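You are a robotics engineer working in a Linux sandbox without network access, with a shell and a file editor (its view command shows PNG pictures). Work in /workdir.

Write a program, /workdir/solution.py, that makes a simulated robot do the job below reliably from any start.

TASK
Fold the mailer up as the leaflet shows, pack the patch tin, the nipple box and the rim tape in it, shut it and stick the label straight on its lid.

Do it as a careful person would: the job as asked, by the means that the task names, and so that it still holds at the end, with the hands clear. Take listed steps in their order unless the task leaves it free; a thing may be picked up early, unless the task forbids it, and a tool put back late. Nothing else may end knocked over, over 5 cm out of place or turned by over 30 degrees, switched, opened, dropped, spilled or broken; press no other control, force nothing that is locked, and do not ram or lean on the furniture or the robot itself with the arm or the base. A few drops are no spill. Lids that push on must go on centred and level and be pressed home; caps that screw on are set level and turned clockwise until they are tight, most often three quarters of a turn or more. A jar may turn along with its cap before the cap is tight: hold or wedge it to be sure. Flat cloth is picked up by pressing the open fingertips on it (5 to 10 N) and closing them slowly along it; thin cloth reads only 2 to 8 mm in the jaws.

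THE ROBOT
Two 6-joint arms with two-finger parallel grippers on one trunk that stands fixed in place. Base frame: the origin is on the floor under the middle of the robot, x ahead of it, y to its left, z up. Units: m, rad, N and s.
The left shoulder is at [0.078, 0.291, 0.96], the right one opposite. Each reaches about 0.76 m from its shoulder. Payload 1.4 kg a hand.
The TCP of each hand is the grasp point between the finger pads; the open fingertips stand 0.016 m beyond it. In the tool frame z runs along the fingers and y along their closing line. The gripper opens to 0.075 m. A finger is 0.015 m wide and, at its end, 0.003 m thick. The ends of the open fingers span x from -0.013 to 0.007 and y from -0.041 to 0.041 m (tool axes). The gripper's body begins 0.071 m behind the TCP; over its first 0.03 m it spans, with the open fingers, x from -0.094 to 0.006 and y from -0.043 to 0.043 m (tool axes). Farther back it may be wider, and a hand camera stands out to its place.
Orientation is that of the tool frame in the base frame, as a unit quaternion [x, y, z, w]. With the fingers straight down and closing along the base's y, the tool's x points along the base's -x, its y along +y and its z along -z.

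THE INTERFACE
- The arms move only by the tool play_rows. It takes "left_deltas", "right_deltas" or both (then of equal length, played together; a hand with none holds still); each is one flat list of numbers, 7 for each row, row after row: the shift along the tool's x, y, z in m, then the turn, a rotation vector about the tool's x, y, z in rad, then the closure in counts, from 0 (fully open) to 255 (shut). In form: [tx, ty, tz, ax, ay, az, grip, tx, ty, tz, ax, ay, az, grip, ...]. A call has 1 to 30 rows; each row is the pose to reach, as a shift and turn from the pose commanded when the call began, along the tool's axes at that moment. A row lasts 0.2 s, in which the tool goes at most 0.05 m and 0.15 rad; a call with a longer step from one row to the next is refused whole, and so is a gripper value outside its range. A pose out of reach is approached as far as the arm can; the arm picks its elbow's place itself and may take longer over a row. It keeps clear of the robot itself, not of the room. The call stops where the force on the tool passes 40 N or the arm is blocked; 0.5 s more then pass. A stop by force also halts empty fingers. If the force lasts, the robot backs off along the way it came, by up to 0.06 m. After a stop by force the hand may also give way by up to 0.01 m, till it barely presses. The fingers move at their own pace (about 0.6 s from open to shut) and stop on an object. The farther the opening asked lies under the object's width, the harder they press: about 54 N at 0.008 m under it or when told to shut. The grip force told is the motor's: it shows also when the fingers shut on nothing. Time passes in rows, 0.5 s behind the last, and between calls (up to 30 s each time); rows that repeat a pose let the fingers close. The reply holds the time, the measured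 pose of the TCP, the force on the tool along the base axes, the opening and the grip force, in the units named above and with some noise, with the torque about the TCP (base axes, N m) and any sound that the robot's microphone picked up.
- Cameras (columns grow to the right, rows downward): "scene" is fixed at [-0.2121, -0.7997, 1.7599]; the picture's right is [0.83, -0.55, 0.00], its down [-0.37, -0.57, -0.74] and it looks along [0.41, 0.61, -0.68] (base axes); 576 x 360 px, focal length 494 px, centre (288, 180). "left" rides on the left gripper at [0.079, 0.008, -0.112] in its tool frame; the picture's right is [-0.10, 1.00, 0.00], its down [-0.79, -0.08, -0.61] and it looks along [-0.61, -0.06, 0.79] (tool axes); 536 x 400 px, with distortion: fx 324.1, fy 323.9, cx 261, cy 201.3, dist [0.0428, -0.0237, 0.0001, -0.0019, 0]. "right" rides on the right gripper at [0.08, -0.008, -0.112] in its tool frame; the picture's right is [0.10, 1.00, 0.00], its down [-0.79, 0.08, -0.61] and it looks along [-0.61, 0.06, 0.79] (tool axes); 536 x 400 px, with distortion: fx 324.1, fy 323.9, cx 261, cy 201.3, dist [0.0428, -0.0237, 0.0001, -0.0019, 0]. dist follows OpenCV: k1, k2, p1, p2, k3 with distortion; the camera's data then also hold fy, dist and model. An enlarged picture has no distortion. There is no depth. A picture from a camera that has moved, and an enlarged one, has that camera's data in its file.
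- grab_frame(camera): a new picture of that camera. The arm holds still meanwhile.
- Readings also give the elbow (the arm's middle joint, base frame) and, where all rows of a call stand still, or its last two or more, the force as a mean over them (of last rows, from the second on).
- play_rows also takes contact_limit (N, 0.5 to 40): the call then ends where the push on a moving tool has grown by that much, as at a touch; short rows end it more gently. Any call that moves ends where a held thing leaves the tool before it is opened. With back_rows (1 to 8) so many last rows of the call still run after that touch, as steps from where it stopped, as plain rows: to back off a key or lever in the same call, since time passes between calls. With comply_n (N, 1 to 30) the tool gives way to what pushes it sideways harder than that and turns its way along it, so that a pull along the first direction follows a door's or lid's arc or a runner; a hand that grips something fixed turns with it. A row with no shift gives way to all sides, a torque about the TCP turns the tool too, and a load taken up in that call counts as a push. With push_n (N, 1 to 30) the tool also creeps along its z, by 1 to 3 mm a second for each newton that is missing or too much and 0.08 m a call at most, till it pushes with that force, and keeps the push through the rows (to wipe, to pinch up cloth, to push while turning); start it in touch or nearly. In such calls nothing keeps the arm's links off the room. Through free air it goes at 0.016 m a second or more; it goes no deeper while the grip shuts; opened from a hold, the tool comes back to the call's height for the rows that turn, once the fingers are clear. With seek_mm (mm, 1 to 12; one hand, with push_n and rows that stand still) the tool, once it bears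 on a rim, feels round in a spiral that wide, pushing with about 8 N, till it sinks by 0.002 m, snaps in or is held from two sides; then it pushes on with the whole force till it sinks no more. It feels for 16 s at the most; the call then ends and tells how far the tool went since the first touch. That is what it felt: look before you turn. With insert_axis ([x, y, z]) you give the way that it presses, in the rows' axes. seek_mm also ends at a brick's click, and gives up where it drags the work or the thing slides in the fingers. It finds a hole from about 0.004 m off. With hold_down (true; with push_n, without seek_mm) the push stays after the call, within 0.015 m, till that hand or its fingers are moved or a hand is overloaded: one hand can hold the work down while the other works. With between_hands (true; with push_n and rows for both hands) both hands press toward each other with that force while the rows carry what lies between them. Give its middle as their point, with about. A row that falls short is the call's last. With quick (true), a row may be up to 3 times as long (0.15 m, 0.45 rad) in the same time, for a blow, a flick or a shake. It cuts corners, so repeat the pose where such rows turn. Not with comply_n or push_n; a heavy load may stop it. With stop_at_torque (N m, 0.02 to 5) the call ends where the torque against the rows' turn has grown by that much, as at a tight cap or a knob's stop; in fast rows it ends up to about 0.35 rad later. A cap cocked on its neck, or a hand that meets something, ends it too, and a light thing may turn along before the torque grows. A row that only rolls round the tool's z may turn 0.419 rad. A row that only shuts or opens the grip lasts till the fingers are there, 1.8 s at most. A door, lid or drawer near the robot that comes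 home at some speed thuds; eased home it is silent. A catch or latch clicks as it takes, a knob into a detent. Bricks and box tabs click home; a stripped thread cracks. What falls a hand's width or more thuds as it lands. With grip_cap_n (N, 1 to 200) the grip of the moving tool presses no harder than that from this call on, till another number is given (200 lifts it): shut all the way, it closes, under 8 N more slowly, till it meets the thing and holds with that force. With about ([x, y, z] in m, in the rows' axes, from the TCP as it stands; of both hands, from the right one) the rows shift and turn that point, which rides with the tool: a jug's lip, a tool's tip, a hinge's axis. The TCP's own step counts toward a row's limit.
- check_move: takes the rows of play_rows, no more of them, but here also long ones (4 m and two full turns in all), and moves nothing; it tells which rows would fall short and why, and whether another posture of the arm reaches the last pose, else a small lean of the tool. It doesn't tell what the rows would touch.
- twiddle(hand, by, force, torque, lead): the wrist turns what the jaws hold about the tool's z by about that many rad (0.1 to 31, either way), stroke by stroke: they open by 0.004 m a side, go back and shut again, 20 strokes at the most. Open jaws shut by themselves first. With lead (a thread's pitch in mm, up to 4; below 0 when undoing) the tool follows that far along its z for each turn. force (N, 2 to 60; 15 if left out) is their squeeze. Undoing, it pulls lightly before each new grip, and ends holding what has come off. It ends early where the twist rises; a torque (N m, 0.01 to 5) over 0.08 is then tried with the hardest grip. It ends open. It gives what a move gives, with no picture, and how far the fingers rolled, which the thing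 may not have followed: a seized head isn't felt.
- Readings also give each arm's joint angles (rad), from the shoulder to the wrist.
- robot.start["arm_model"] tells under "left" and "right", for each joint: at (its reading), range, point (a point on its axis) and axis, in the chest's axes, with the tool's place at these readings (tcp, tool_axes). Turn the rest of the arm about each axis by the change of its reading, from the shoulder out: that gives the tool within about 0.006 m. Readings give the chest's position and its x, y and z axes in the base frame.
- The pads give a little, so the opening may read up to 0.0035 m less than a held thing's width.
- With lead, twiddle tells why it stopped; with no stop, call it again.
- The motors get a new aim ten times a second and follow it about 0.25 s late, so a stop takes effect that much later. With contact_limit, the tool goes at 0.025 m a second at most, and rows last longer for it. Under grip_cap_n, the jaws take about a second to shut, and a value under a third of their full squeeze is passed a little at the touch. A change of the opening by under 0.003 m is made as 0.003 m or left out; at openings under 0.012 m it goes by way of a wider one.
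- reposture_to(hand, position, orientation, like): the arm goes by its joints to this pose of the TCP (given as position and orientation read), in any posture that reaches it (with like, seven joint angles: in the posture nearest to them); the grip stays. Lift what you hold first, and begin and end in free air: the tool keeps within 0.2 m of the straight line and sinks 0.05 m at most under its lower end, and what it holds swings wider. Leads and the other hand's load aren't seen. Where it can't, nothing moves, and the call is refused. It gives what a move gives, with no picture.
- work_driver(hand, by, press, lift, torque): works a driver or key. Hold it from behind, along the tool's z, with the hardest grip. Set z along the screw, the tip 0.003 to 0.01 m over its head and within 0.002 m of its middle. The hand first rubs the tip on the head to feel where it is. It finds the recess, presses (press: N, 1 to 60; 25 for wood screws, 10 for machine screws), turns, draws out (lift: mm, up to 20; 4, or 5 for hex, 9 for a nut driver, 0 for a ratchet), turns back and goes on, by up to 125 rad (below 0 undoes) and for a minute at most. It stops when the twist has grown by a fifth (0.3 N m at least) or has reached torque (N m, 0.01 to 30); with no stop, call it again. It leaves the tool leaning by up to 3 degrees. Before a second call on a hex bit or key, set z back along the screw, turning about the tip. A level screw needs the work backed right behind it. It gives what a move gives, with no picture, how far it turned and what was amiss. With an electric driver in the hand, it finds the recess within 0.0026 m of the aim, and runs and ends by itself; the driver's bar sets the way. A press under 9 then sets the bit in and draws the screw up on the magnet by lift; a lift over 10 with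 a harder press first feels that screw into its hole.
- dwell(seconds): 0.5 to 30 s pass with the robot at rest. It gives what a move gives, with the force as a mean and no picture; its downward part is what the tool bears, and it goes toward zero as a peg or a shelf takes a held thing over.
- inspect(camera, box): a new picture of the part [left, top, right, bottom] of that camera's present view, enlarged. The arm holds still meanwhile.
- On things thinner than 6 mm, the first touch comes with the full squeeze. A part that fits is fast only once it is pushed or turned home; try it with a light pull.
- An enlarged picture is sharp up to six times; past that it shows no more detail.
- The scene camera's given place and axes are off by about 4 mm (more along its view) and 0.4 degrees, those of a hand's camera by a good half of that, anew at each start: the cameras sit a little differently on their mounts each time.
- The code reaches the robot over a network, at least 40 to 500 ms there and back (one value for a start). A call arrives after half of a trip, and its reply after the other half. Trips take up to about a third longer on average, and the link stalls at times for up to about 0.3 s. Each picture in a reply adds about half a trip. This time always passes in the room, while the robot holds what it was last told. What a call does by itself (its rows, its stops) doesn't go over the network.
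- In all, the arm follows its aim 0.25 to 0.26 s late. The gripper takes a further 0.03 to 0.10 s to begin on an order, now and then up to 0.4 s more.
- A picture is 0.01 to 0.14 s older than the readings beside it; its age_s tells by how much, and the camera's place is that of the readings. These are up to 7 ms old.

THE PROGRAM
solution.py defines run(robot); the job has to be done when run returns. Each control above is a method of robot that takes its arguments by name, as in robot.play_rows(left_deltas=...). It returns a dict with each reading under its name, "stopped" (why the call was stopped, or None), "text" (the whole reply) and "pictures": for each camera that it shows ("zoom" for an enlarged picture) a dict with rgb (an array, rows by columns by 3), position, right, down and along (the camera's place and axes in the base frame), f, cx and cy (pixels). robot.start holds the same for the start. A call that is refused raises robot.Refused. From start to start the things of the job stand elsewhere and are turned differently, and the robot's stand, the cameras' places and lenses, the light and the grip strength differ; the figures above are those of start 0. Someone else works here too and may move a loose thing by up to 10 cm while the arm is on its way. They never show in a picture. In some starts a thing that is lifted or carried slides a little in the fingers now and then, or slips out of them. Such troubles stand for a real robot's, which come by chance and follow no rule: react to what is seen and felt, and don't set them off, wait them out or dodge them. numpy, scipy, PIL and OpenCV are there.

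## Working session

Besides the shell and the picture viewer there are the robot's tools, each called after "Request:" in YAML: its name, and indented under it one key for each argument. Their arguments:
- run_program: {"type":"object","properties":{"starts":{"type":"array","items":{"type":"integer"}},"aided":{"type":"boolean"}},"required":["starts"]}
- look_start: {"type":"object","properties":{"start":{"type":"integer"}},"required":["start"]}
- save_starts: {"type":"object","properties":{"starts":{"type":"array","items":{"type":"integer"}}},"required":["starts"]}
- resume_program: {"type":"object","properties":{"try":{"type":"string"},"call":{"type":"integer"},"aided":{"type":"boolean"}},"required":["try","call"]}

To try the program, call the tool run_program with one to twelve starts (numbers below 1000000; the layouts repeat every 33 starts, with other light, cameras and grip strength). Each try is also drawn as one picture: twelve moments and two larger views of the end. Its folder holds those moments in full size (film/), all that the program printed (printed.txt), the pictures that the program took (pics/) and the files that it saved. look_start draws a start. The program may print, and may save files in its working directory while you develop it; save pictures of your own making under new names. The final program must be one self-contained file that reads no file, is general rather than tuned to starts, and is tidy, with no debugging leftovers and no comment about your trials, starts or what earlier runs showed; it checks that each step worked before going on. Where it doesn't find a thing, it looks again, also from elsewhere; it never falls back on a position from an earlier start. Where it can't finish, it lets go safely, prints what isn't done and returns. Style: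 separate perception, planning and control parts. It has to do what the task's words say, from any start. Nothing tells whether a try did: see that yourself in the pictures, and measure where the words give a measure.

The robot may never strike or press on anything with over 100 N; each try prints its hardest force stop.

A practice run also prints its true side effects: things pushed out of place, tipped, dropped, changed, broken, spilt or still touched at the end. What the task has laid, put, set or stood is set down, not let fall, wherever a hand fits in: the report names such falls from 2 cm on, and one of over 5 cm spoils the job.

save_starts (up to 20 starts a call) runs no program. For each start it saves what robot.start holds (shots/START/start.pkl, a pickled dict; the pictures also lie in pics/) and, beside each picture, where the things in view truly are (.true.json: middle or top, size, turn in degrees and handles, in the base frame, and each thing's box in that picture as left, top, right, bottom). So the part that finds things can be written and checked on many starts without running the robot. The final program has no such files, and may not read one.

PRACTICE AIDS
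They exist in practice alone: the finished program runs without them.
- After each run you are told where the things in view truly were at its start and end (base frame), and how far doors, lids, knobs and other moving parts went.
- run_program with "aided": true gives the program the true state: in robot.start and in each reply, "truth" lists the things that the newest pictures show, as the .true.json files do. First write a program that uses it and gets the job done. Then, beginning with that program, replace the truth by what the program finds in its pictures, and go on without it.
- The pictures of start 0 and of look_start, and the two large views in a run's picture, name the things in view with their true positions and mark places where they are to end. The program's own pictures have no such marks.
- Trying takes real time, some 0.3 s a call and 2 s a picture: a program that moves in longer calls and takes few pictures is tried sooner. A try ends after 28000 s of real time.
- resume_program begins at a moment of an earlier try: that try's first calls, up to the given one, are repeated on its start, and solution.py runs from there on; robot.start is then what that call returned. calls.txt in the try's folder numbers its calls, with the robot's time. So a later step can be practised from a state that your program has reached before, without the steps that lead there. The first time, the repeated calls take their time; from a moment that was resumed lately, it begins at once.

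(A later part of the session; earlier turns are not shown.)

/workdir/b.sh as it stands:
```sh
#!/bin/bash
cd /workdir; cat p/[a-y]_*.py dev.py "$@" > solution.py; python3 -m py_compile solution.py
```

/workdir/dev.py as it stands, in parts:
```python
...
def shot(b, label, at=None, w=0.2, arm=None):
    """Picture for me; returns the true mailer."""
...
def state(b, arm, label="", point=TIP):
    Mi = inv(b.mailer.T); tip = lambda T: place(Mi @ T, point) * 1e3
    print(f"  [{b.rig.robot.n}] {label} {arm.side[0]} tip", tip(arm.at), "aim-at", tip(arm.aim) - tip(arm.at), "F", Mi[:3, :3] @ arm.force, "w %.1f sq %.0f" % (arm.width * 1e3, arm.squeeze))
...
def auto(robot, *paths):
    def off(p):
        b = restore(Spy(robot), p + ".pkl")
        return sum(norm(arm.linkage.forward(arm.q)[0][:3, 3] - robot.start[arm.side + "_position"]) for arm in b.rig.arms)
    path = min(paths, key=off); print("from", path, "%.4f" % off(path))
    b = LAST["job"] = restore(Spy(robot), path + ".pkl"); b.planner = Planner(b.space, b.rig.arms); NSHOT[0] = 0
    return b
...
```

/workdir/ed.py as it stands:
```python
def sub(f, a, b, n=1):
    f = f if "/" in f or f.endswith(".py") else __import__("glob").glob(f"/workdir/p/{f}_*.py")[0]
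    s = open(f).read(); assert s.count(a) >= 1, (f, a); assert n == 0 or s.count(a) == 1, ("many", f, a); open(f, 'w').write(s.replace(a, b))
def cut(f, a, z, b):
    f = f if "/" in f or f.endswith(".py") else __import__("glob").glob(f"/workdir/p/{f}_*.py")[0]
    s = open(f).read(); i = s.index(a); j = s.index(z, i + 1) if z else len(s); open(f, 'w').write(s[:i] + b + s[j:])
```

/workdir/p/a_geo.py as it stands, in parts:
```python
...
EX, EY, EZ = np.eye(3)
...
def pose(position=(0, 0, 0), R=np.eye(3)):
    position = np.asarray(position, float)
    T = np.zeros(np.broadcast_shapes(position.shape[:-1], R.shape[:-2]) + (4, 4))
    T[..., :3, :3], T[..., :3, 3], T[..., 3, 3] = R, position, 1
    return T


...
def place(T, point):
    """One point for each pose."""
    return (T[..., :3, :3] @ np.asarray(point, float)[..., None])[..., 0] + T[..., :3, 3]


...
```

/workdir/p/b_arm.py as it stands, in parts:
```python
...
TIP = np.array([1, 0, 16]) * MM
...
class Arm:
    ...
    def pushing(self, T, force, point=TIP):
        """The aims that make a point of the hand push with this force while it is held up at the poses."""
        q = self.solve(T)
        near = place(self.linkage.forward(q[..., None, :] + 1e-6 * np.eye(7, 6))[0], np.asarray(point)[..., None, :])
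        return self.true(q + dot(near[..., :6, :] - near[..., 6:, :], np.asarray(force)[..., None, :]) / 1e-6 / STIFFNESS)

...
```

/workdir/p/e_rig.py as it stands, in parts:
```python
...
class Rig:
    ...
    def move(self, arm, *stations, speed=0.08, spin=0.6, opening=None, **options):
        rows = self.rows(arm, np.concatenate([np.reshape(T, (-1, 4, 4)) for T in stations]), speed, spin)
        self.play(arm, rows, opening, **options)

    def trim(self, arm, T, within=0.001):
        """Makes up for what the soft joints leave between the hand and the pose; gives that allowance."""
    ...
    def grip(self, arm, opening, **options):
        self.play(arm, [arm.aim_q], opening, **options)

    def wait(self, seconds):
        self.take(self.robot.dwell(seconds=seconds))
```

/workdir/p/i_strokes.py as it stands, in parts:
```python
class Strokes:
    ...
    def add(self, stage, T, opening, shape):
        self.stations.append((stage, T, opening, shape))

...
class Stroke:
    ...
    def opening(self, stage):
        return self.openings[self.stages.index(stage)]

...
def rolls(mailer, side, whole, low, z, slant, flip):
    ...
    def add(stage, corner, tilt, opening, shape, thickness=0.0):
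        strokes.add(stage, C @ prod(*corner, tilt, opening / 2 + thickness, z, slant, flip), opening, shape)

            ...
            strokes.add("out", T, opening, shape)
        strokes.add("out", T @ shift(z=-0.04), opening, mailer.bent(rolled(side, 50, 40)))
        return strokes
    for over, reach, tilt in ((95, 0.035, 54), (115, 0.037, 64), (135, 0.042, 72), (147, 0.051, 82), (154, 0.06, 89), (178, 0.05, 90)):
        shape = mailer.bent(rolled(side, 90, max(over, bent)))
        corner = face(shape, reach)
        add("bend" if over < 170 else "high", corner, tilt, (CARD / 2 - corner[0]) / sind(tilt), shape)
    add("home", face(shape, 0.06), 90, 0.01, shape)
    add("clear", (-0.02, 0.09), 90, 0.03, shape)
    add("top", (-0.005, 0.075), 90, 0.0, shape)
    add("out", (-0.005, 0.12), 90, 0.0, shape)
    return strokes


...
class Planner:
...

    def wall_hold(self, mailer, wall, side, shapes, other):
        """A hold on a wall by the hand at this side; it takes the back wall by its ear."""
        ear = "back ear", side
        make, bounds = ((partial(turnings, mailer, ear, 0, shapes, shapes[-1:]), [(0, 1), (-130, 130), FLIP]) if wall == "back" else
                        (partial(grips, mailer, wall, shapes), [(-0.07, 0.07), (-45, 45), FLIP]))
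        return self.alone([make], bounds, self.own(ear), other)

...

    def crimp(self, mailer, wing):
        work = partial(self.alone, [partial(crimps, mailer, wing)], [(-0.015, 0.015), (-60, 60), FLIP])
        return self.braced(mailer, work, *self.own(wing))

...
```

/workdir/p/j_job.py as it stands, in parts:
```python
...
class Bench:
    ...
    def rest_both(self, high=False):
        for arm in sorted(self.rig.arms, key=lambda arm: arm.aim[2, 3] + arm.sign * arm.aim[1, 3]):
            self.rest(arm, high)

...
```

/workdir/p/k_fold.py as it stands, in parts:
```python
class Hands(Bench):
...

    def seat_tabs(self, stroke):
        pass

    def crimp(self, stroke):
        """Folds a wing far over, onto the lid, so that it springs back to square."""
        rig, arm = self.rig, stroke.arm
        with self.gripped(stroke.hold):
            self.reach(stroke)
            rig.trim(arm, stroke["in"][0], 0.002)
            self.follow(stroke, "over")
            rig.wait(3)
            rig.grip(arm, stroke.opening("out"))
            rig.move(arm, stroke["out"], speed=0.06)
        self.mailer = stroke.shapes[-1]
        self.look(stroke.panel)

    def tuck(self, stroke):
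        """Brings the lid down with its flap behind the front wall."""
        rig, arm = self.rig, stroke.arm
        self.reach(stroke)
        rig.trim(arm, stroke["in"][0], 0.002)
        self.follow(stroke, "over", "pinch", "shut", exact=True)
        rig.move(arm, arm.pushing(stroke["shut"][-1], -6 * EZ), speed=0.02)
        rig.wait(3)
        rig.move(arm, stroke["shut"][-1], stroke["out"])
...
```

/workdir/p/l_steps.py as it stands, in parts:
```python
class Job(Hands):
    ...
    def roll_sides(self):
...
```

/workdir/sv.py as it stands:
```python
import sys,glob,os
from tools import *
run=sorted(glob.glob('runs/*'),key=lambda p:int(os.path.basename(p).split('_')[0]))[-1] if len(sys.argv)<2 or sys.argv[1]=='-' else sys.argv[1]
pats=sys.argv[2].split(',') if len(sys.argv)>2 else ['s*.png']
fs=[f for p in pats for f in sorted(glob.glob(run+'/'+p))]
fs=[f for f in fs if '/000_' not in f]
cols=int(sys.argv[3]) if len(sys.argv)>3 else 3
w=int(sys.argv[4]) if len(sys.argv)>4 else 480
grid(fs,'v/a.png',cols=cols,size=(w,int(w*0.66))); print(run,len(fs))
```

```bash
cd /workdir && cat p/e_rig.py p/j_job.py dev.py
```

```text
# ---------------------------------------------------------------- control

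ROW = 0.2


class Rig:
    """Moves both arms along paths of true hand poses."""

    def __init__(self, robot):
        self.robot = robot
        self.left, self.right = self.arms = [Arm(side, robot.start) for side in ("left", "right")]
        self.clicks = 0

    def other(self, arm):
        return self.right if arm is self.left else self.left

    def take(self, reply):
        """Takes a reply's readings and sounds in."""
        for arm in self.arms:
            arm.read(reply)
        self.clicks += sum(line.count("click") for line in reply["text"].splitlines() if line.startswith("heard:"))
        return reply

    @staticmethod
    def paced(arm, stations, speed, spin):
        """Rows of motor angles from the first station through the others, at an even pace."""
        q = np.vstack(stations)
        q = np.vstack([np.linspace(a, b, 1 + int(np.abs(b - a).max() / 0.04), endpoint=False) for a, b in zip(q, q[1:])] + [q[-1]])
        T = arm.linkage.forward(q)[0]
        distance, angle = gap(T[:-1], T[1:])
        cost = np.maximum.reduce([distance / speed, angle / spin, np.abs(np.diff(q, axis=0)).max(1) / 0.9, 0 * angle + 1e-6])
        clock = np.r_[0, np.cumsum(cost)]
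        ticks = np.linspace(0, clock[-1], 1 + int(np.ceil(clock[-1] / ROW)))[1:]
        return np.stack([np.interp(ticks, clock, joint) for joint in q.T], 1)

    def play(self, arm, track, openings=None, **options):
        """Plays rows of motor angles. That card slips out of the jaws only matters where they are meant to be shut on it,
        and that a row falls short only where it is far from the end. A stop also ends the other hand's press."""
        track = np.asarray(track)
        openings = np.clip(np.broadcast_to(arm.opening if openings is None else openings, len(track)), 0, OPEN)
        while len(track):
            q, opening = track[:30], openings[:30]
            steps = untwist(inv(arm.linkage.forward(arm.aim_q)[0]) @ arm.linkage.forward(q)[0])
            reply = self.take(self.robot.play_rows(**{arm.side + "_deltas": np.c_[steps, 255 * (1 - opening / OPEN)].ravel().tolist()}, **options))
            stopped, short = reply["stopped"], re.search(r"row (\d+):[^)]*short by", reply["text"])
            done = np.abs(q - arm.q).max(1).argmin() + 1 if stopped else int(short[1]) if short else len(q)
            arm.aim_q, arm.opening = arm.q if stopped or short else q[-1], float(opening[done - 1])
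            arm.trail += list(q[:done])
            if short and gap(arm.aim, arm.true(track[-1]))[0] > 0.015:
                raise Trouble(f"the {arm.side} hand falls short")
            if stopped:
                touched, slid = "as was asked" in stopped, "left the tool" in stopped and arm.opening > 0 and arm.load is None
                other = self.other(arm)
                press, other.aim_q = other.aim_q, other.q
                if not (touched or slid):
                    raise Trouble(stopped.split(";")[0])
                self.play(other, self.paced(other, [other.aim_q, press], 0.06, 0.5))
            if short or (stopped and touched):
                return
            track, openings = track[done:], openings[done:]

    def realign(self, arm):
        """Rows count from the robot's own aim, which a stop leaves somewhere near; in free air this sets it exactly again."""
        T = arm.linkage.forward(arm.aim_q)[0]
        distance, angle = gap(arm.at, arm.aim)
        if distance > 0.0025 or angle > 0.015:
            with contextlib.suppress(self.robot.Refused):
                self.take(self.robot.reposture_to(hand=arm.side, position=T[:3, 3].tolist(), like=arm.angles,
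                                                  orientation=Rotation.from_matrix(T[:3, :3]).as_quat().tolist()))

    def rows(self, arm, stations, speed=0.08, spin=0.6):
        """Rows that take the hand along straight lines through the poses."""
        T = np.concatenate([arm.aim[None], np.reshape(stations, (-1, 4, 4))])
        distance, angle = gap(T[:-1], T[1:])
        counts = 1 + np.maximum(distance / 0.015, angle / 0.08).astype(int)
        q = arm.solve(np.concatenate([blend(a, b, np.arange(1, n + 1) / n) for a, b, n in zip(T, T[1:], counts)]))
        if arm.linkage.room(q[-1]) < -0.1 or arm.linkage.room(q).min() < -0.15:
            raise Trouble(f"the {arm.side} hand cannot reach {np.round(T[-1, :3, 3], 3)}")
        return self.paced(arm, [arm.aim_q, q], speed, spin)

    def move(self, arm, *stations, speed=0.08, spin=0.6, opening=None, **options):
        rows = self.rows(arm, np.concatenate([np.reshape(T, (-1, 4, 4)) for T in stations]), speed, spin)
        self.play(arm, rows, opening, **options)

    def trim(self, arm, T, within=0.001):
        """Makes up for what the soft joints leave between the hand and the pose; gives that allowance."""
        for _ in range(3):
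            miss = arm.solve(T) - arm.q
            if norm(place(arm.at, TIP) - place(T, TIP)) < within and gap(arm.at, T)[1] < 0.02:
                break
            self.play(arm, [arm.aim_q + 0.8 * miss])
        return arm.aim @ inv(T)

    def bear(self, arm, stations, limit):
        """Goes through the poses in small steps, until the hand pushes with this force."""
        for q in self.rows(arm, stations, 0.0075):
            if norm(arm.force) < limit:
                self.play(arm, [q])

    def swing(self, arm, legs, opening=None):
        """Goes by the joints along a route's legs, fast only on the middle one; the fingers move on that one too."""
        rows, openings, arm.trail = [arm.aim_q], [], [arm.aim_q]
        for leg, speed, width in zip(legs, (0.06, 0.2, 0.05), (None, opening, opening)):
            if np.abs(np.array(leg) - rows[-1]).max() > 1e-6 or leg is legs[1]:
                rows += list(self.paced(arm, [rows[-1], *leg], speed, 0.68))
                openings += [arm.opening if width is None else width] * (len(rows) - 1 - len(openings))
        self.play(arm, rows[1:], openings)

    def retreat(self, arm, length=0.06):
        """Goes back by so much along the way that the hand came."""
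        if arm.trail:
            way = np.array(arm.trail[::-1])
            far = np.flatnonzero(gap(arm.true(way), arm.at)[0] > length)
            self.play(arm, self.paced(arm, [arm.aim_q, way[:far[0] + 1 if len(far) else None]], 0.06, 0.5))

    def grip(self, arm, opening, **options):
        self.play(arm, [arm.aim_q], opening, **options)

    def wait(self, seconds):
        self.take(self.robot.dwell(seconds=seconds))


# ---------------------------------------------------------------- the job

class Bench:
    """What is known of the bench, and the moves and looks that all steps share."""

    def __init__(self, robot):
        self.rig = Rig(robot)
        self.eyes = Eyes(self.rig)
        self.space = Space(TABLE)
        self.planner = Planner(self.space, self.rig.arms)
        self.mailer = self.label = self.holder = None
        self.firm, self.spares = {}, spares()

    def others(self, arm):
        other = self.rig.other(arm)
        return arm_points(other, other.aim_q, other.opening)

    def obstacles(self):
        return np.vstack([self.space.fixed()] + ([self.mailer.points()] if self.mailer else []))

    def go(self, arm, T, opening=None, insist=True):
        """Takes a hand through free air to a pose; if it insists, an idle hand that bars the way goes high up first."""
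        route = partial(self.space.route, arm, arm.solve(T), max(arm.opening, opening or 0), self.obstacles())
        try:
            legs = route(self.others(arm))
        except Trouble:
            if not insist or self.holder not in (None, arm):
                raise
            self.rest(self.rig.other(arm), True)
            legs = route(self.others(arm))
        self.rig.swing(arm, legs, opening)

    def rest(self, arm, high=False):
        """Takes a hand out of the way: high up, or to where it sees the mailer."""
        eye = self.eyes.wide.T[:3, 3]
        T = rest_pose(arm, eye, MIDDLE) if high else watch_pose(self.space, arm, eye, self.mailer, self.others(arm))
        distance, angle = gap(arm.aim, T)
        if distance > 0.03 or angle > 0.1:
            self.go(arm, T, insist=not high)
        self.rig.realign(arm)
        if arm.opening < 0.045:
            self.rig.grip(arm, OPEN)

    def rest_both(self, high=False):
        for arm in sorted(self.rig.arms, key=lambda arm: arm.aim[2, 3] + arm.sign * arm.aim[1, 3]):
            self.rest(arm, high)

    def track(self):
        views = [self.eyes.scene(self.mailer.points(), 0.04)] + [self.eyes.hand(arm) for arm in self.rig.arms]
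        return Track(self.mailer, views, self.firm)

    def look(self, *worked):
        """Measures the mailer anew; `worked` are the creases that were bent since the last look."""
        lost = False
        for _ in range(4):
            self.rest_both(lost)
            track, guess = self.track(), self.mailer
            mailer = track.shape(CREASES if lost else worked)
            lost = track.share(PANELS) < 0.33
            if not lost:
                self.mailer = mailer
                if gap(mailer.T, guess.T)[0] < 0.035:
                    return
        raise Trouble("the mailer is lost from sight")

    def confirm(self):
        """Makes sure that the mailer still lies where it was seen."""
        distance, angle = gap(self.track().fit.mailer.T, self.mailer.T)
        if distance > 0.012 or angle > 0.12:
            raise Trouble("the mailer has been moved")

    def seek_blank(self):
        """The flat blank as the scene camera sees it, and that view. Failing its own, a hand's view tells it where to look."""
        for arm in (None, *self.rig.arms):
            blank = Mailer(find_blank(self.eyes.hand(arm) if arm else self.eyes.scene(MIDDLE, 0.04)))
            wide = self.eyes.scene(blank.points(), 0.04)
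            fit = Fit(blank, [wide], doubts(0.03, 4), (25, 16, 10, 6, 4, 3, 2, 2))
            if fit.found.sum() > 0.4 * fit.expected.sum():
                return fit.mailer, wide
        raise Trouble("the mailer's blank is not in sight")

    def calibrate(self, blank):
        """Finds both arms' errors from how the hands see the blank in many postures; gives the blank's true pose."""
        arms, T = self.rig.arms, blank.T
        sightings, fingertips = {arm: [] for arm in arms}, {}
        for arm in arms:
            tips = []
            for viewpoint in survey_poses(self.space, arm, blank.T, self.others(arm), 7):
                self.go(arm, viewpoint, OPEN)
                view = self.eyes.hand(arm)
                seen = sight_blank(view, blank.bent({}, T), len(sightings[arm]) < 3)
                tips.append(sight_fingertips(view, arm.mount))
                fingertips[arm] = np.ma.median(np.ma.masked_invalid(tips), 0).filled(np.nan)
                if seen:
                    sightings[arm].append((view, *seen))
                    T = adjust(arms, sightings, fingertips, T)
            self.rest(arm, True)
        return T if all(len(found) > 3 for found in sightings.values()) else None

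    def survey(self):
        """Finds the blank and, from how the cameras see it, the errors of both arms and of the scene camera."""
        self.rest_both(True)
        blank, _ = self.seek_blank()
        for _ in range(3):
            before, T = blank.T, self.calibrate(blank)
            blank, wide = self.seek_blank()
            if T is not None and gap(before, blank.T)[0] < 0.004:
                self.mailer = Mailer(T)
                self.space.front = self.mailer.points()[:, 0].min()
                return self.eyes.correct_scene(wide, Fit(self.mailer, [wide], doubts(), (20, 14, 9, 6, 4, 3, 2, 2)).cameras[0])
            for arm in self.rig.arms:
                arm.errors = arm.usual_errors()
        raise Trouble("the hands' cameras do not make the blank out")

    def scout(self):
        """Looks over both sides of the table for the spares, the label and what else must not be touched."""
        views, found = [], {name: [] for name in PATTERNS}
        for arm in self.rig.arms:
            middle = vec(0.44, 0.35 * arm.sign, TABLE)
            side = [self.eyes.scene(middle + grid((-0.24, 0.24), (-0.27, 0.27), (0, 0.1)).T)]
            for y in (0.24, 0.4, 0.58):
                self.go(arm, scout_pose(self.space, arm, vec(0.42, y * arm.sign, TABLE), self.obstacles(), self.others(arm)), OPEN)
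                side.append(self.eyes.hand(arm))
            self.rest(arm, True)
            for (name, pattern), view in itertools.product(PATTERNS.items(), side):
                T, score = pattern.find([view], pattern.area(middle, (0.24, 0.28)))
                found[name] += [(score + (view is not side[0]), T)] * int(score > SURE)
            views += side
        self.scouted = views  # dev
        for name, candidates in found.items():
            print("scout", name, [(T[:2, 3] * 1000, round(float(score), 2)) for score, T in candidates])  # dev
            if candidates:
                self.note(name, max(candidates, key=lambda pair: pair[0])[1])
        driver = find_driver(views)
        if driver is not None:
            self.space.things["driver"] = driver_points(driver)
        for name in PATTERNS:
            if not found[name]:
                self.locate(name, pose(self.row().mean(0)) if name in self.spares and len(self.row()) else None)
        self.space.things["tray"] = tray_points(self.row())

    def row(self):
        """The places of the spares that have been seen."""
        return np.array([spare.T[:3, 3] for spare in self.spares.values() if spare.T is not None])

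    def note(self, name, top):
        """Takes note of where the top of a spare or the label was seen."""
        if name == "label":
            self.label, self.space.things["feeder"] = top, feeder_points(top)
        else:
            self.spares[name].lies(top)
            self.space.things[name] = self.spares[name].points()

    def overlook(self, target, slant=(0, 0), arm=None):
        """The view of a hand that goes above the target."""
        arm = arm or max(self.rig.arms, key=lambda arm: arm.sign * target[1])
        if self.holder is None:
            self.rest(self.rig.other(arm))
        self.go(arm, overlook_pose(self.space, arm, target, slant, self.obstacles(), self.others(arm)), OPEN)
        return self.eyes.hand(arm)

    def haunts(self, pattern, last):
        """Where to look for a thing: where it was, where the scene camera suggests, in the mailer, and all over the table."""
        if last is not None:
            yield last[:3, 3]
        self.rest_both(high=True)
        yield pattern.find([self.eyes.scene()], pattern.area((0.45, 0), (0.27, 0.6)))[0][:3, 3]
        yield self.mailer.T[:3, 3]
        yield from grid((0.3, 0.52), (-0.4, -0.15, 0.15, 0.4), [TABLE]).T

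    def locate(self, name, last):
        """Finds a spare or the label from close above; as shiny things glare, from more than one side if need be."""
        pattern = PATTERNS[name]
        for spot in self.haunts(pattern, last):
            for slant in ((0, 0), (0.35, 0), (0.1, 0.3), (0.1, -0.3)):
                view = self.overlook(vec(*spot[:2], pattern.height), slant)
                view.hide(self.mailer.raised(), 0.002)
                T, score = pattern.find([view], pattern.area(spot, 0.16))
                keepview(view, "locate"); print("locate", name, T[:2, 3] * 1000, "%.0f %.2f" % (heading(T), score))  # dev
                if score > SURE and norm((T[:3, 3] - spot)[:2]) < 0.05:
                    return self.note(name, T)
                spot = T[:3, 3] if score > SURE else spot
        raise Trouble(f"the {name} is not in sight")

import pickle, time
np.set_printoptions(precision=1, suppress=True, linewidth=200)
exec(open('/workdir/truth.py').read())
class Spy:
    def __init__(self, robot):
        self._r = robot; self.start = robot.start; self.Refused = robot.Refused; self.n = 0; self.truth = {}; self.last = []; self.t = 0
        self._note(robot.start)
    def _note(self, r):
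        if r.get("pictures") and r.get("truth") is not None:
            self.last = r["truth"]
            for t in self.last: self.truth[t["name"]] = t
        self.t = r.get("time", self.t)
        for t in r.get("truth") or []:
            if t["name"] == "mailer" and not r.get("pictures"):
                with open("trace.txt", "a") as f: builtins.print(self.n, t["centre"], t["yaw"], t["tilt"], " ".join(f"{tag(crease_of(x['name']))}={x['now']:.0f}" for x in r["truth"] if "now" in x and x["name"].startswith("mailer") and abs(x["now"]) > 2), file=f)
    def __getattr__(self, name):
        def call(**kw):
            r = getattr(self._r, name)(**kw); self.n += 1; self._note(r)
            if r.get("stopped") and name != "check_move": print(f"  [{self.n}] stopped:", r["stopped"])
            if name in ("play_rows", "reposture_to", "dwell"):
                for l in r["text"].split("\n"):
                    if not l.startswith(("left_", "right_", "time:", "chest ", "left joints allow", "right joints allow", "stopped", "stops so far")): print(f"  [{self.n}] TEXT", l[:300])
            return r
        return call
def freeze(o, seen=None):
    seen = {} if seen is None else seen
    if id(o) in seen: return ("@", id(o))
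    if isinstance(o, Spy) or type(o).__name__ == "Dummy": return ("robot",)
    if type(o).__name__ in globals() and hasattr(o, "__dict__") and not isinstance(o, type):
        seen[id(o)] = o
        return ("obj", id(o), type(o).__name__, freeze(o.__dict__, seen))
    if isinstance(o, dict): return ("dict", [(freeze(k, seen), freeze(v, seen)) for k, v in o.items()])
    if isinstance(o, (list, tuple)): return (type(o).__name__, [freeze(v, seen) for v in o])
    return ("val", o)
def thaw(f, robot, seen=None):
    seen = {} if seen is None else seen
    k = f[0]
    if k == "@": return seen[f[1]]
    if k == "robot": return robot
    if k == "val": return f[1]
    if k == "obj":
        cls = globals()["Job" if f[2] in ("Bench",) and "Job" in globals() else f[2]]
        o = seen[f[1]] = cls.__new__(cls); o.__dict__.update(thaw(f[3], robot, seen)); return o
    if k == "dict": return {thaw(a, robot, seen): thaw(b, robot, seen) for a, b in f[1]}
    return (list if k == "list" else tuple)(thaw(v, robot, seen) for v in f[1])
def save(b, name, quiet=False):
    wide = b.eyes.wide; b.eyes.wide = View.__new__(View); b.eyes.wide.__dict__.update({k: v for k, v in wide.__dict__.items() if k in ("T", "f", "centre", "dist", "size")})
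    pickle.dump((b.rig.robot.n, freeze(b)), open(name + ".pkl", "wb")); b.eyes.wide = wide
    if not quiet: print("SAVED", name, "after call", b.rig.robot.n, "t=%.0f" % b.rig.robot.t)
def restore(robot, path):
    n, f = pickle.load(open(path if path[0] == "/" else "/workdir/runs/" + path, "rb")); robot.n = n
    return thaw(f, robot)
NSHOT = [0]
def shot(b, label, at=None, w=0.2, arm=None):
    """Picture for me; returns the true mailer."""
    NSHOT[0] += 1
    at = place(b.mailer.T, np.array([0, 0, 0.04]) if at is None else np.array(at) * MM)
    v = b.eyes.hand(arm) if arm else b.eyes.scene(at[None], w * 0.62)
    cv2.imwrite(f"s{NSHOT[0]:02d}_{label}.png", v.rgb[:, :, ::-1])
    t = true_mailer(b.rig.robot.last, b.mailer)
    listed = {crease_of(x["name"]) for x in b.rig.robot.last if "now" in x}
    print(f"  [{b.rig.robot.n}] {label}: true", " ".join(f"{tag(c)}={t[c]:.0f}" for c in CREASES if c in listed and abs(t[c]) > 2), show(t, 999))
    return t
def state(b, arm, label="", point=TIP):
    Mi = inv(b.mailer.T); tip = lambda T: place(Mi @ T, point) * 1e3
    print(f"  [{b.rig.robot.n}] {label} {arm.side[0]} tip", tip(arm.at), "aim-at", tip(arm.aim) - tip(arm.at), "F", Mi[:3, :3] @ arm.force, "w %.1f sq %.0f" % (arm.width * 1e3, arm.squeeze))
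def pack_view(v):
    d = dict(v.__dict__); d.pop("tan"); d.pop("warmth"); d["rgb"] = cv2.imencode(".png", v.rgb)[1]; d["hidden"] = cv2.imencode(".png", v.hidden)[1]; return d
def unpack_view(d):
    v = View.__new__(View); v.__dict__.update(d); v.rgb = cv2.imdecode(d["rgb"], 1); v.hidden = cv2.imdecode(d["hidden"], 0)
    red, _, blue = cv2.split(cv2.GaussianBlur(v.rgb.astype(np.float32), (0, 0), 0.7)); v.tan, v.warmth = red - blue, (red - blue) / (red + 10); return v
MISFIT = [0]; AID = False; VERBOSE = False; SHOTS = True
def keepview(v, label):
    NSHOT[0] += 1; cv2.imwrite(f"s{NSHOT[0]:02d}_{label}.png", v.rgb[:, :, ::-1]); pickle.dump(pack_view(v), open(f"s{NSHOT[0]:02d}_{label}.view", "wb"))
def lshot(b, label, P, arm=None, w=0.09):
    NSHOT[0] += 1
    v = b.eyes.hand(arm) if arm else b.eyes.scene(P[None], w)
    cv2.imwrite(f"s{NSHOT[0]:02d}_{label}.png", v.rgb[:, :, ::-1])
    t = [t for t in b.rig.robot.last if t["name"] == "label"]
    if t and not arm:
        t = t[0]; Mi = inv(b.mailer.T)
        print("  ", label, "true label", place(Mi, t["centre"]) * 1e3, "yaw %.1f" % wrap(t["yaw"] - heading(b.mailer.T)), t["tilt"], t["foot_top_z"])
def _wrap(cls, name, after=None, before=None):
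    f = getattr(cls, name)
    def g(self, *a, **k):
        if before: before(self, *a, **k)
        r = f(self, *a, **k)
        if after: after(self, r, *a, **k)
        return r
    setattr(cls, name, g)
LAST = {}
def _tracked(b, r): LAST["track"], LAST["guess"] = r, b.mailer
def _before_look(b, *w): b.rig.robot.truth = {}
def _looked(b, r, *worked):
    spy, guess, track = b.rig.robot, LAST["guess"], LAST["track"]; NSHOT[0] += 1
    cv2.imwrite(f"s{NSHOT[0]:02d}_look.png", track.views[0].rgb[:, :, ::-1])
    true = {crease_of(x["name"]): x["now"] for x in spy.truth.values() if "now" in x and x["name"].startswith("mailer")}
    pickle.dump(([pack_view(v) for v in track.views], guess.__dict__, b.mailer.__dict__, true, worked), open(f"s{NSHOT[0]:02d}_look.look", "wb"))
    wrong = {c: v for c, v in true.items() if abs(v - b.mailer[c]) > 6 and c not in b.firm}
    print(f"[{spy.n}] t={spy.t:.0f} s{NSHOT[0]}:", show(b.mailer.bent(dict.fromkeys(b.firm, 0)), 3), "%.2f" % track.share(PANELS), "WRONG " + " ".join(f"{tag(c)}={v:.0f}" for c, v in wrong.items()) if wrong else "")
    if AID: b.mailer = b.mailer.bent({c: v for c, v in true.items() if c not in b.firm})
    if SHOTS: save(b, "s%02d" % NSHOT[0], True)
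def _waited(rig, r, seconds):
    b = LAST.get("job")
    if b and seconds >= 2 and SHOTS: shot(b, "wait")
_wrap(Bench, "track", _tracked); _wrap(Bench, "look", _looked, _before_look); _wrap(Rig, "wait", _waited)
for _n in ("shove", "pinch", "sweep", "lead", "roll", "crimp", "tuck", "transfer", "peel", "tap"):
    _wrap(Hands, _n, None, lambda b, s, *a, _n=_n, **k: tell(_n, s))
def begin(robot):
    b = LAST["job"] = Job(Spy(robot)); b.survey(); print("misfit %.2f" % MISFIT[0]); b.scout()
    pickle.dump(([pack_view(v) for v in b.scouted], b.space.things), open("scout.views", "wb")); b.scouted = None
    return b
def auto(robot, *paths):
    def off(p):
        b = restore(Spy(robot), p + ".pkl")
        return sum(norm(arm.linkage.forward(arm.q)[0][:3, 3] - robot.start[arm.side + "_position"]) for arm in b.rig.arms)
    path = min(paths, key=off); print("from", path, "%.4f" % off(path))
    b = LAST["job"] = restore(Spy(robot), path + ".pkl"); b.planner = Planner(b.space, b.rig.arms); NSHOT[0] = 0
    return b
def layout(n):
    import json
    out = {}
    for c in ("scene", "left", "right"):
        d = json.load(open(f"/workdir/shots/{n % 33}/pics/000_{c}.true.json"))
        for t in (d if isinstance(d, list) else d["things"]): out[t["name"]] = t
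    return list(out.values())
def keep(b, name):
    b.eyes.scene(b.mailer.points()); save(b, name)
def desc(s): return '%s %s %s room %.0f' % (s.arm.side, tag(s.panel), [round(v, 3) if abs(v) < 1 else round(v) for v in s.x.tolist()], s.room * 1e3)
def tell(what, s): print(what, desc(s), "| " + desc(s.hold) if s.hold else "", show(s.shapes[-1], 999) if gap(s.shapes[0].T, s.shapes[-1].T)[0] > 0.005 else "")
import builtins, traceback
def print(*a, **k):
    with open("log.txt", "a") as f: builtins.print(*a, **k, file=f)
def guarded(f):
    def run(robot):
        t0 = time.time()
        try: f(robot)
        except Exception as e: print(traceback.format_exc()[-900:]); builtins.print("FAILED", repr(e))
        builtins.print("real %.0f s, cpu %.0f s" % (time.time() - t0, time.process_time()))
    return run

def items(b):
    for n in ("rim tape", "nipple box", "patch tin"):
        t = b.rig.robot.truth.get(n)
        if t: print("   ", n, place(inv(b.mailer.T), t["centre"]) * 1e3, "yaw %.0f" % wrap(t["yaw"] - heading(b.mailer.T), 180), "tilt", t["tilt"])
def steps(b, first=None):
    names = ["raise_front", "raise_back", "turn_ears_in", "roll_sides", "pack", "crease_lid", "shut", "stick_label"]
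    for name in names[names.index(first or names[0]):]:
        print("==", name); getattr(b, name)(); builtins.print(name, end=" ")
    b.rest_both(); print("== DONE"); builtins.print("DONE")
BOX = {"front": 89, "back": 90, **{(k, s): v for s in SIDES for k, v in (("front ear", 90), ("back ear", 90), ("outer", 90), ("top", 80), ("inner", 100))}}
def _took(rig, r, reply):
    b = LAST.get("job")
    if b and b.mailer and (("short by" in reply["text"]) or (reply.get("stopped") and "passed its limit" in reply["stopped"])):
        for arm in rig.arms: state(b, arm, "STOP")
        shot(b, "STOP", w=0.4)
_wrap(Rig, "take", _took)
```

```bash
cd /workdir && PYTHONPATH=/workdir python3 - <<'E'
from ed import *
sub('i', "def wall_hold(self, mailer, wall, side, shapes, other):", "def wall_hold(self, mailer, wall, side, shapes, other=None):")
E
./b.sh x/r2.py
```

```text
(no output)
```

Request:
resume_program:
  try: "079_start4"
  call: 348
  aided: true

```text
start 4: the program ran to its end; ended at 852 s after 58 calls; force stops 0; side effects: none; picture: runs/086_start4/film.png
truly, at the start (base frame, m): mailer middle [0.334, 0.095, 0.731], turned -122.0 degrees; patch tin middle [0.413, -0.346, 0.742], turned -125.0 degrees; mailer inside top [0.337, 0.093, 0.733], turned -122.0 degrees; nipple box middle [0.356, -0.303, 0.742], turned -134.0 degrees; rim tape middle [0.3, -0.253, 0.742], turned -129.0 degrees; label middle [0.264, 0.411, 0.805], turned -86.0 degrees; spares tray middle [0.355, -0.3, 0.736], turned -129.0 degrees; mailer right lid wing middle [0.435, -0.09, 0.731], turned to 0.0 degrees (shut 90.0, open 0.0); mailer right back ear middle [0.354, -0.047, 0.731], turned to 0.0 degrees (shut 90.0, open 0.0); mailer right inner wall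 middle [0.226, -0.078, 0.731], turned to 0.0 degrees (shut 90.0, open 0.0); mailer right wall top middle [0.247, -0.045, 0.731], turned to 0.0 degrees (shut 90.0, open 0.0); mailer right outer wall middle [0.268, -0.011, 0.731], turned to -0.0 degrees (shut 90.0, open 0.0); mailer right front ear middle [0.198, 0.05, 0.731], turned to -0.0 degrees (shut 90.0, open 0.0); mailer front wall middle [0.255, 0.144, 0.731], turned to 0.0 degrees (shut 90.0, open 0.0); mailer lid middle [0.491, -0.002, 0.731], turned to -0.0 degrees (shut 90.0, open 0.0); mailer back wall middle [0.413, 0.046, 0.731], turned to -0.0 degrees (shut 90.0, open 0.0)
truly, at the end (base frame, m): mailer middle [0.391, 0.072, 0.731], turned -85.0 degrees; patch tin middle [0.432, -0.373, 0.742], turned -132.0 degrees; mailer inside top [0.395, 0.073, 0.733], turned -85.0 degrees; nipple box middle [0.38, -0.323, 0.742], turned -141.0 degrees; rim tape middle [0.331, -0.267, 0.742], turned -136.0 degrees; label middle [0.264, 0.411, 0.805], turned -86.0 degrees; mailer right wall top middle [0.402, -0.062, 0.791], turned to 48.9 degrees (shut 90.0, open 0.0); mailer right inner wall middle [0.399, -0.027, 0.804], turned to 64.5 degrees (shut 90.0, open 0.0); mailer right lid wing middle [0.473, -0.025, 0.858], turned to -0.2 degrees (shut 90.0, open 0.0); mailer right front ear middle [0.363, -0.019, 0.769], turned to 81.5 degrees (shut 90.0, open 0.0); mailer right outer wall middle [0.4, -0.039, 0.759], turned to 49.7 degrees (shut 90.0, open 0.0); mailer left front ear middle [0.348, 0.158, 0.769], turned to 80.1 degrees (shut 90.0, open 0.0); label feeder middle [0.301, 0.414, 0.767], turned -86.0 degrees; mailer left lid wing middle [0.455, 0.182, 0.858], turned to 0.0 degrees (shut 90.0, open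 0.0); mailer right back ear middle [0.434, -0.013, 0.769], turned to 80.5 degrees (shut 90.0, open 0.0); mailer left inner wall middle [0.373, 0.276, 0.732], turned to -0.0 degrees (shut 90.0, open 0.0)
truly, parts that move: mailer right lid wing turns from 90 (shut) to 0 (open) degrees: 0 at the start, -0.2 to 0.2 on the way, -0.2 at the end; mailer right back ear turns from 90 (shut) to 0 (open) degrees: 0 at the start, 0 to 90 on the way, 80.5 at the end; mailer right inner wall turns from 90 (shut) to 0 (open) degrees: 0 at the start, 0 to 111.5 on the way, 64.5 at the end; mailer right wall top turns from 90 (shut) to 0 (open) degrees: 0 at the start, 0 to 90.5 on the way, 48.9 at the end; mailer right outer wall turns from 90 (shut) to 0 (open) degrees: -0 at the start, -0 to 90.3 on the way, 49.7 at the end; mailer right front ear turns from 90 (shut) to 0 (open) degrees: -0 at the start, -0 to 90.1 on the way, 81.5 at the end; mailer front wall turns from 90 (shut) to 0 (open) degrees: 0 at the start, 0 to 84.5 on the way, 84 at the end; mailer lid turns from 90 (shut) to 0 (open) degrees: -0 at the start, -0.6 to -0 on the way, -0.6 at the end
real 152 s, cpu 12 s
```

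```bash
cd /workdir && cat runs/086_start4/log.txt | cut -c1-220; ls runs/086_start4; python3 sv.py runs/086_start4 's0*.png' 3 520
```

```text
from 079_start4/s28 0.0003
roll right iR [0.025, 20, 0.281] room 14 | left beL [0.793, 38, -0.405] room 16 
  [373] before: true front=84 feR=90 beR=90 oR=90 tR=89 iR=63 feL=80 beL=86 at 386.4,75.9,3.9 
  [375]  r tip [ 71.4 -24.8  22.1] aim-at [ 6.2 -4.9 -1.1] F [ 0.5  0.6 -0.8] w 34.7 sq 0
  [376] trimmed: true front=84 feR=90 beR=90 oR=90 tR=90 iR=69 feL=80 beL=86 at 386.5,75.8,3.9 
  [377]  r tip [ 81.7 -24.6  23.1] aim-at [ 7.9 -4.9  0.5] F [-3.2  1.9 -1.6] w 8.7 sq 39
  [378] closed: true front=84 feR=90 beR=90 oR=90 tR=68 iR=112 feL=80 beL=86 at 386.6,73.8,4.3 
  [380] wait: true front=84 feR=90 beR=90 oR=90 tR=68 iR=112 feL=80 beL=86 at 386.6,73.6,4.4 
  [381]  r tip [ 82.3 -25.4  23. ] aim-at [ 7.3 -4.2  0.6] F [-1.6  0.8 -1.3] w 13.8 sq 1
  [382] eased: true front=84 feR=90 beR=90 oR=90 tR=69 iR=109 feL=80 beL=86 at 386.7,73.2,4.4 
  [383]  r tip [ 82.4 -25.1  23.5] aim-at [ 7.2 -4.5  0.1] F [-1.2  2.7 -0.3] w 10.4 sq 5
  [384] light: true front=84 feR=90 beR=90 oR=90 tR=69 iR=110 feL=80 beL=85 at 387.0,72.7,4.6 
  [385]  r tip [ 82.7 -26.1  14.8] aim-at [10.3 -9.9 -6.5] F [-1.1  0.6  6.4] w 10.4 sq 4
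  [386] slid: true front=84 feR=90 beR=90 oR=90 tR=69 iR=110 feL=80 beL=85 at 387.0,72.7,4.6 
  [387]  r tip [ 89.4 -30.3  22.3] aim-at [0.2 0.7 1.2] F [-0.5 -0.9 -1.2] w 30.3 sq 0
  [388] open: true back=90 feR=90 beR=90 oR=90 tR=69 iR=110 feL=80 beL=85 at 388.9,72.9,4.5 
  [390]  r tip [ 86.8 -29.5  90.1] aim-at [0.4 1.  0.1] F [-0.5  1.  -0.6] w 0.0 sq 6
  [391] clear: true feR=90 beR=90 oR=90 tR=69 iR=110 feL=80 beL=85 at 387.1,72.7,4.6 
  [392]  r tip [ 97.2 -43.5  61. ] aim-at [ 0.4 -0.1 -0. ] F [ 2.3 -1.9  2.5] w 0.0 sq 7
  [393] pressed: true back=90 feR=90 beR=90 oR=90 tR=69 iR=110 feL=80 beL=85 at 389.0,72.9,4.5 
  [394]  r tip [ 82.3 -24.7 121.1] aim-at [0.9 0.1 0.8] F [-0.1 -0.3 -2.1] w 0.0 sq 6
  [395] out: true back=90 feR=82 tR=49 iR=64 feL=80 beL=85 at 389.1,73.5,4.7 
  [399] let go: true feR=82 oR=50 tR=49 iR=64 feL=80 beL=80 at 390.5,72.3,4.9 
[406] t=850 s13: at 402.0,70.5,4.6 front=86 back=84 feR=85 beR=79 oR=51 tR=55 iR=58 feL=83 beL=84 0.72 WRONG tR=49 iR=64
calls.txt
film
film.png
log.txt
pics
printed.txt
s01_before.png
s02_trimmed.png
s03_closed.png
s04_wait.png
s05_eased.png
s06_light.png
s07_slid.png
s08_open.png
s09_clear.png
s10_pressed.png
s11_out.png
s12_let go.png
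s13.pkl
s13_look.look
s13_look.png
solution.py
trace.txt
runs/086_start4 9
```

View /workdir/v/a.png

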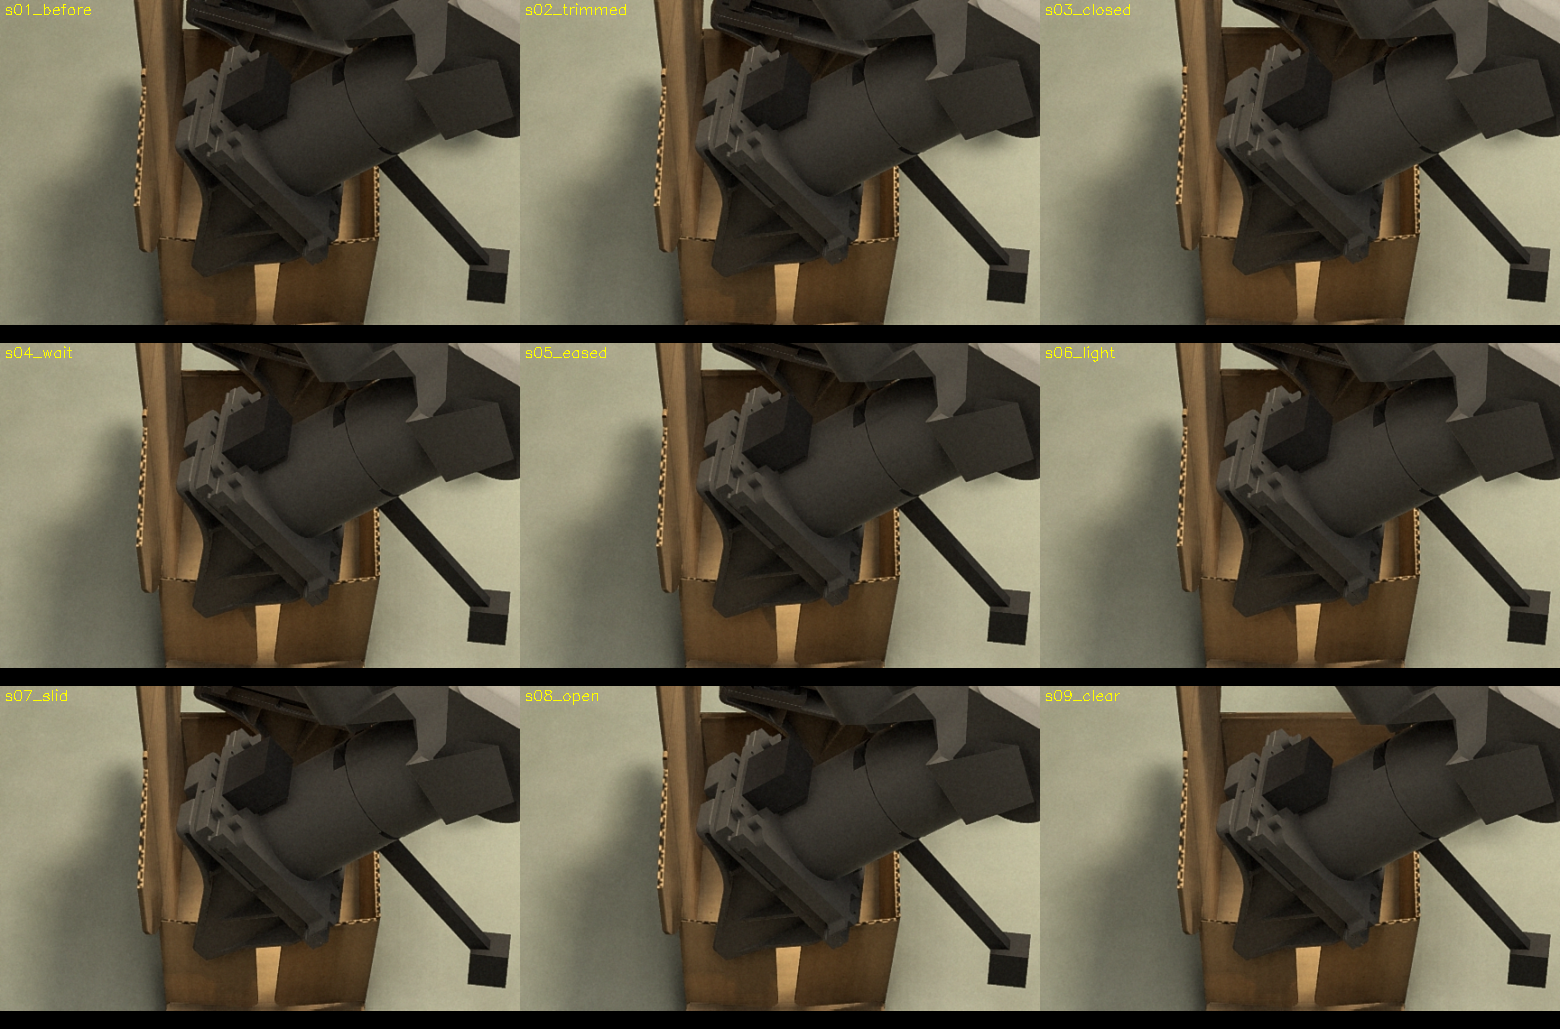

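```bash
cd /workdir && PYTHONPATH=/workdir python3 - <<'E'
from ed import *
cut('k', "    def seat_tabs(self, stroke):", "    def crimp(", '''    def seat_tabs(self, stroke):
        """Closes the double wall, first hard to crease it, then lightly so that its tabs find the slots, and presses them in from above."""
        rig, arm, (high,), (home,) = self.rig, stroke.arm, stroke["high"], stroke["home"]
        allowance = rig.trim(arm, stroke["bend"][-1], 0.002)
        rig.move(arm, allowance @ high, speed=0.01, opening=0.005, grip_cap_n=200)
        rig.wait(6)
        rig.move(arm, high, opening=0.014)
        rig.grip(arm, 0, grip_cap_n=7)
        felt = pose((place(arm.at, TIP) - place(high, TIP)) * [1, 1, 0])
        rig.move(arm, arm.pushing(home, -4 * EZ), speed=0.015)
        state(self, arm); shot(self, "slid")  # dev
        rig.move(arm, felt @ high, opening=stroke.opening("clear"), speed=0.03)
        rig.move(arm, felt @ stroke["clear"])
        if not rig.clicks:
            above, top = felt @ stroke["top"]
            rig.move(arm, above, opening=0, grip_cap_n=30)
            allowance = rig.trim(arm, above)
            state(self, arm); shot(self, "above")  # dev
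            rig.move(arm, allowance @ top, allowance @ arm.pushing(top, -10 * EZ), speed=0.02)
            state(self, arm); shot(self, "pressed")  # dev
            rig.move(arm, allowance @ top)
        rig.move(arm, stroke["out"])

''')
sub('i', '''    add("clear", (-0.02, 0.09), 90, 0.03, shape)
    add("top", (-0.005, 0.075), 90, 0.0, shape)
    add("out", (-0.005, 0.12), 90, 0.0, shape)
''', '''    add("clear", (-0.02, 0.088), 90, 0.03, shape)
    for stage, height in (("top", 0.088), ("top", 0.074), ("out", 0.12)):
        add(stage, (-0.007, height), 90, 0.0, shape)
''')
E
cat > x/r2.py <<'E'

@guarded
def run(robot):
    b = auto(robot, "079_start4/s28", "079_start21/s34", "079_start29/s34"); b.rig.wait(0.5); b.rest_both()
    b.roll_sides()
E
./b.sh x/r2.py
```

```text
(no output)
```

Request:
resume_program:
  try: "079_start4"
  call: 348
  aided: true

```text
start 4: the program ran to its end; ended at 977 s after 122 calls; force stops 0; side effects: none; picture: runs/087_start4/film.png
truly, at the start (base frame, m): mailer middle [0.334, 0.095, 0.731], turned -122.0 degrees; patch tin middle [0.413, -0.346, 0.742], turned -125.0 degrees; mailer inside top [0.337, 0.093, 0.733], turned -122.0 degrees; nipple box middle [0.356, -0.303, 0.742], turned -134.0 degrees; rim tape middle [0.3, -0.253, 0.742], turned -129.0 degrees; label middle [0.264, 0.411, 0.805], turned -86.0 degrees; spares tray middle [0.355, -0.3, 0.736], turned -129.0 degrees; mailer right lid wing middle [0.435, -0.09, 0.731], turned to 0.0 degrees (shut 90.0, open 0.0); mailer right back ear middle [0.354, -0.047, 0.731], turned to 0.0 degrees (shut 90.0, open 0.0); mailer right inner wall middle [0.226, -0.078, 0.731], turned to 0.0 degrees (shut 90.0, open 0.0); mailer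 right wall top middle [0.247, -0.045, 0.731], turned to 0.0 degrees (shut 90.0, open 0.0); mailer right outer wall middle [0.268, -0.011, 0.731], turned to -0.0 degrees (shut 90.0, open 0.0); mailer right front ear middle [0.198, 0.05, 0.731], turned to -0.0 degrees (shut 90.0, open 0.0); mailer front wall middle [0.255, 0.144, 0.731], turned to 0.0 degrees (shut 90.0, open 0.0); mailer lid middle [0.491, -0.002, 0.731], turned to -0.0 degrees (shut 90.0, open 0.0); mailer back wall middle [0.413, 0.046, 0.731], turned to -0.0 degrees (shut 90.0, open 0.0)
truly, at the end (base frame, m): mailer middle [0.371, -0.017, 0.731], turned -90.0 degrees; patch tin middle [0.432, -0.373, 0.742], turned -132.0 degrees; mailer inside top [0.375, -0.017, 0.733], turned -90.0 degrees; nipple box middle [0.38, -0.323, 0.742], turned -141.0 degrees; rim tape middle [0.331, -0.267, 0.742], turned -136.0 degrees; label middle [0.264, 0.411, 0.805], turned -86.0 degrees; mailer right lid wing middle [0.435, -0.121, 0.859], turned to 0.2 degrees (shut 90.0, open 0.0); mailer right wall top middle [0.372, -0.102, 0.804], turned to 92.6 degrees (shut 90.0, open 0.0); mailer tuck flap middle [0.439, -0.016, 0.947], turned to 0.0 degrees (shut 90.0, open 0.0); mailer right front ear middle [0.339, -0.102, 0.768], turned to 89.5 degrees (shut 90.0, open 0.0); mailer right outer wall middle [0.372, -0.106, 0.768], turned to 89.6 degrees (shut 90.0, open 0.0); mailer right inner wall middle [0.372, -0.098, 0.768], turned to 86.9 degrees (shut 90.0, open 0.0); mailer right back ear middle [0.405, -0.102, 0.768], turned to 89.5 degrees (shut 90.0, open 0.0); mailer lid middle [0.434, -0.017, 0.859], turned to 0.3 degrees (shut 90.0, open 0.0); spares tray middle [0.38, -0.32, 0.736], turned -136.0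 degrees; label feeder middle [0.301, 0.414, 0.767], turned -86.0 degrees
truly, parts that move: mailer right lid wing turns from 90 (shut) to 0 (open) degrees: 0 at the start, 0 to 0.2 on the way, 0.2 at the end; mailer right back ear turns from 90 (shut) to 0 (open) degrees: 0 at the start, 0 to 90 on the way, 89.5 at the end; mailer right inner wall turns from 90 (shut) to 0 (open) degrees: 0 at the start, 0 to 105.5 on the way, 86.9 at the end; mailer right wall top turns from 90 (shut) to 0 (open) degrees: 0 at the start, 0 to 94.2 on the way, 92.6 at the end; mailer right outer wall turns from 90 (shut) to 0 (open) degrees: -0 at the start, -0 to 90.3 on the way, 89.6 at the end; mailer right front ear turns from 90 (shut) to 0 (open) degrees: -0 at the start, -0 to 90.1 on the way, 89.5 at the end; mailer front wall turns from 90 (shut) to 0 (open) degrees: 0 at the start, 0 to 89.5 on the way, 87 at the end; mailer lid turns from 90 (shut) to 0 (open) degrees: -0 at the start, -0.6 to 0.3 on the way, 0.3 at the end
real 355 s, cpu 47 s
```

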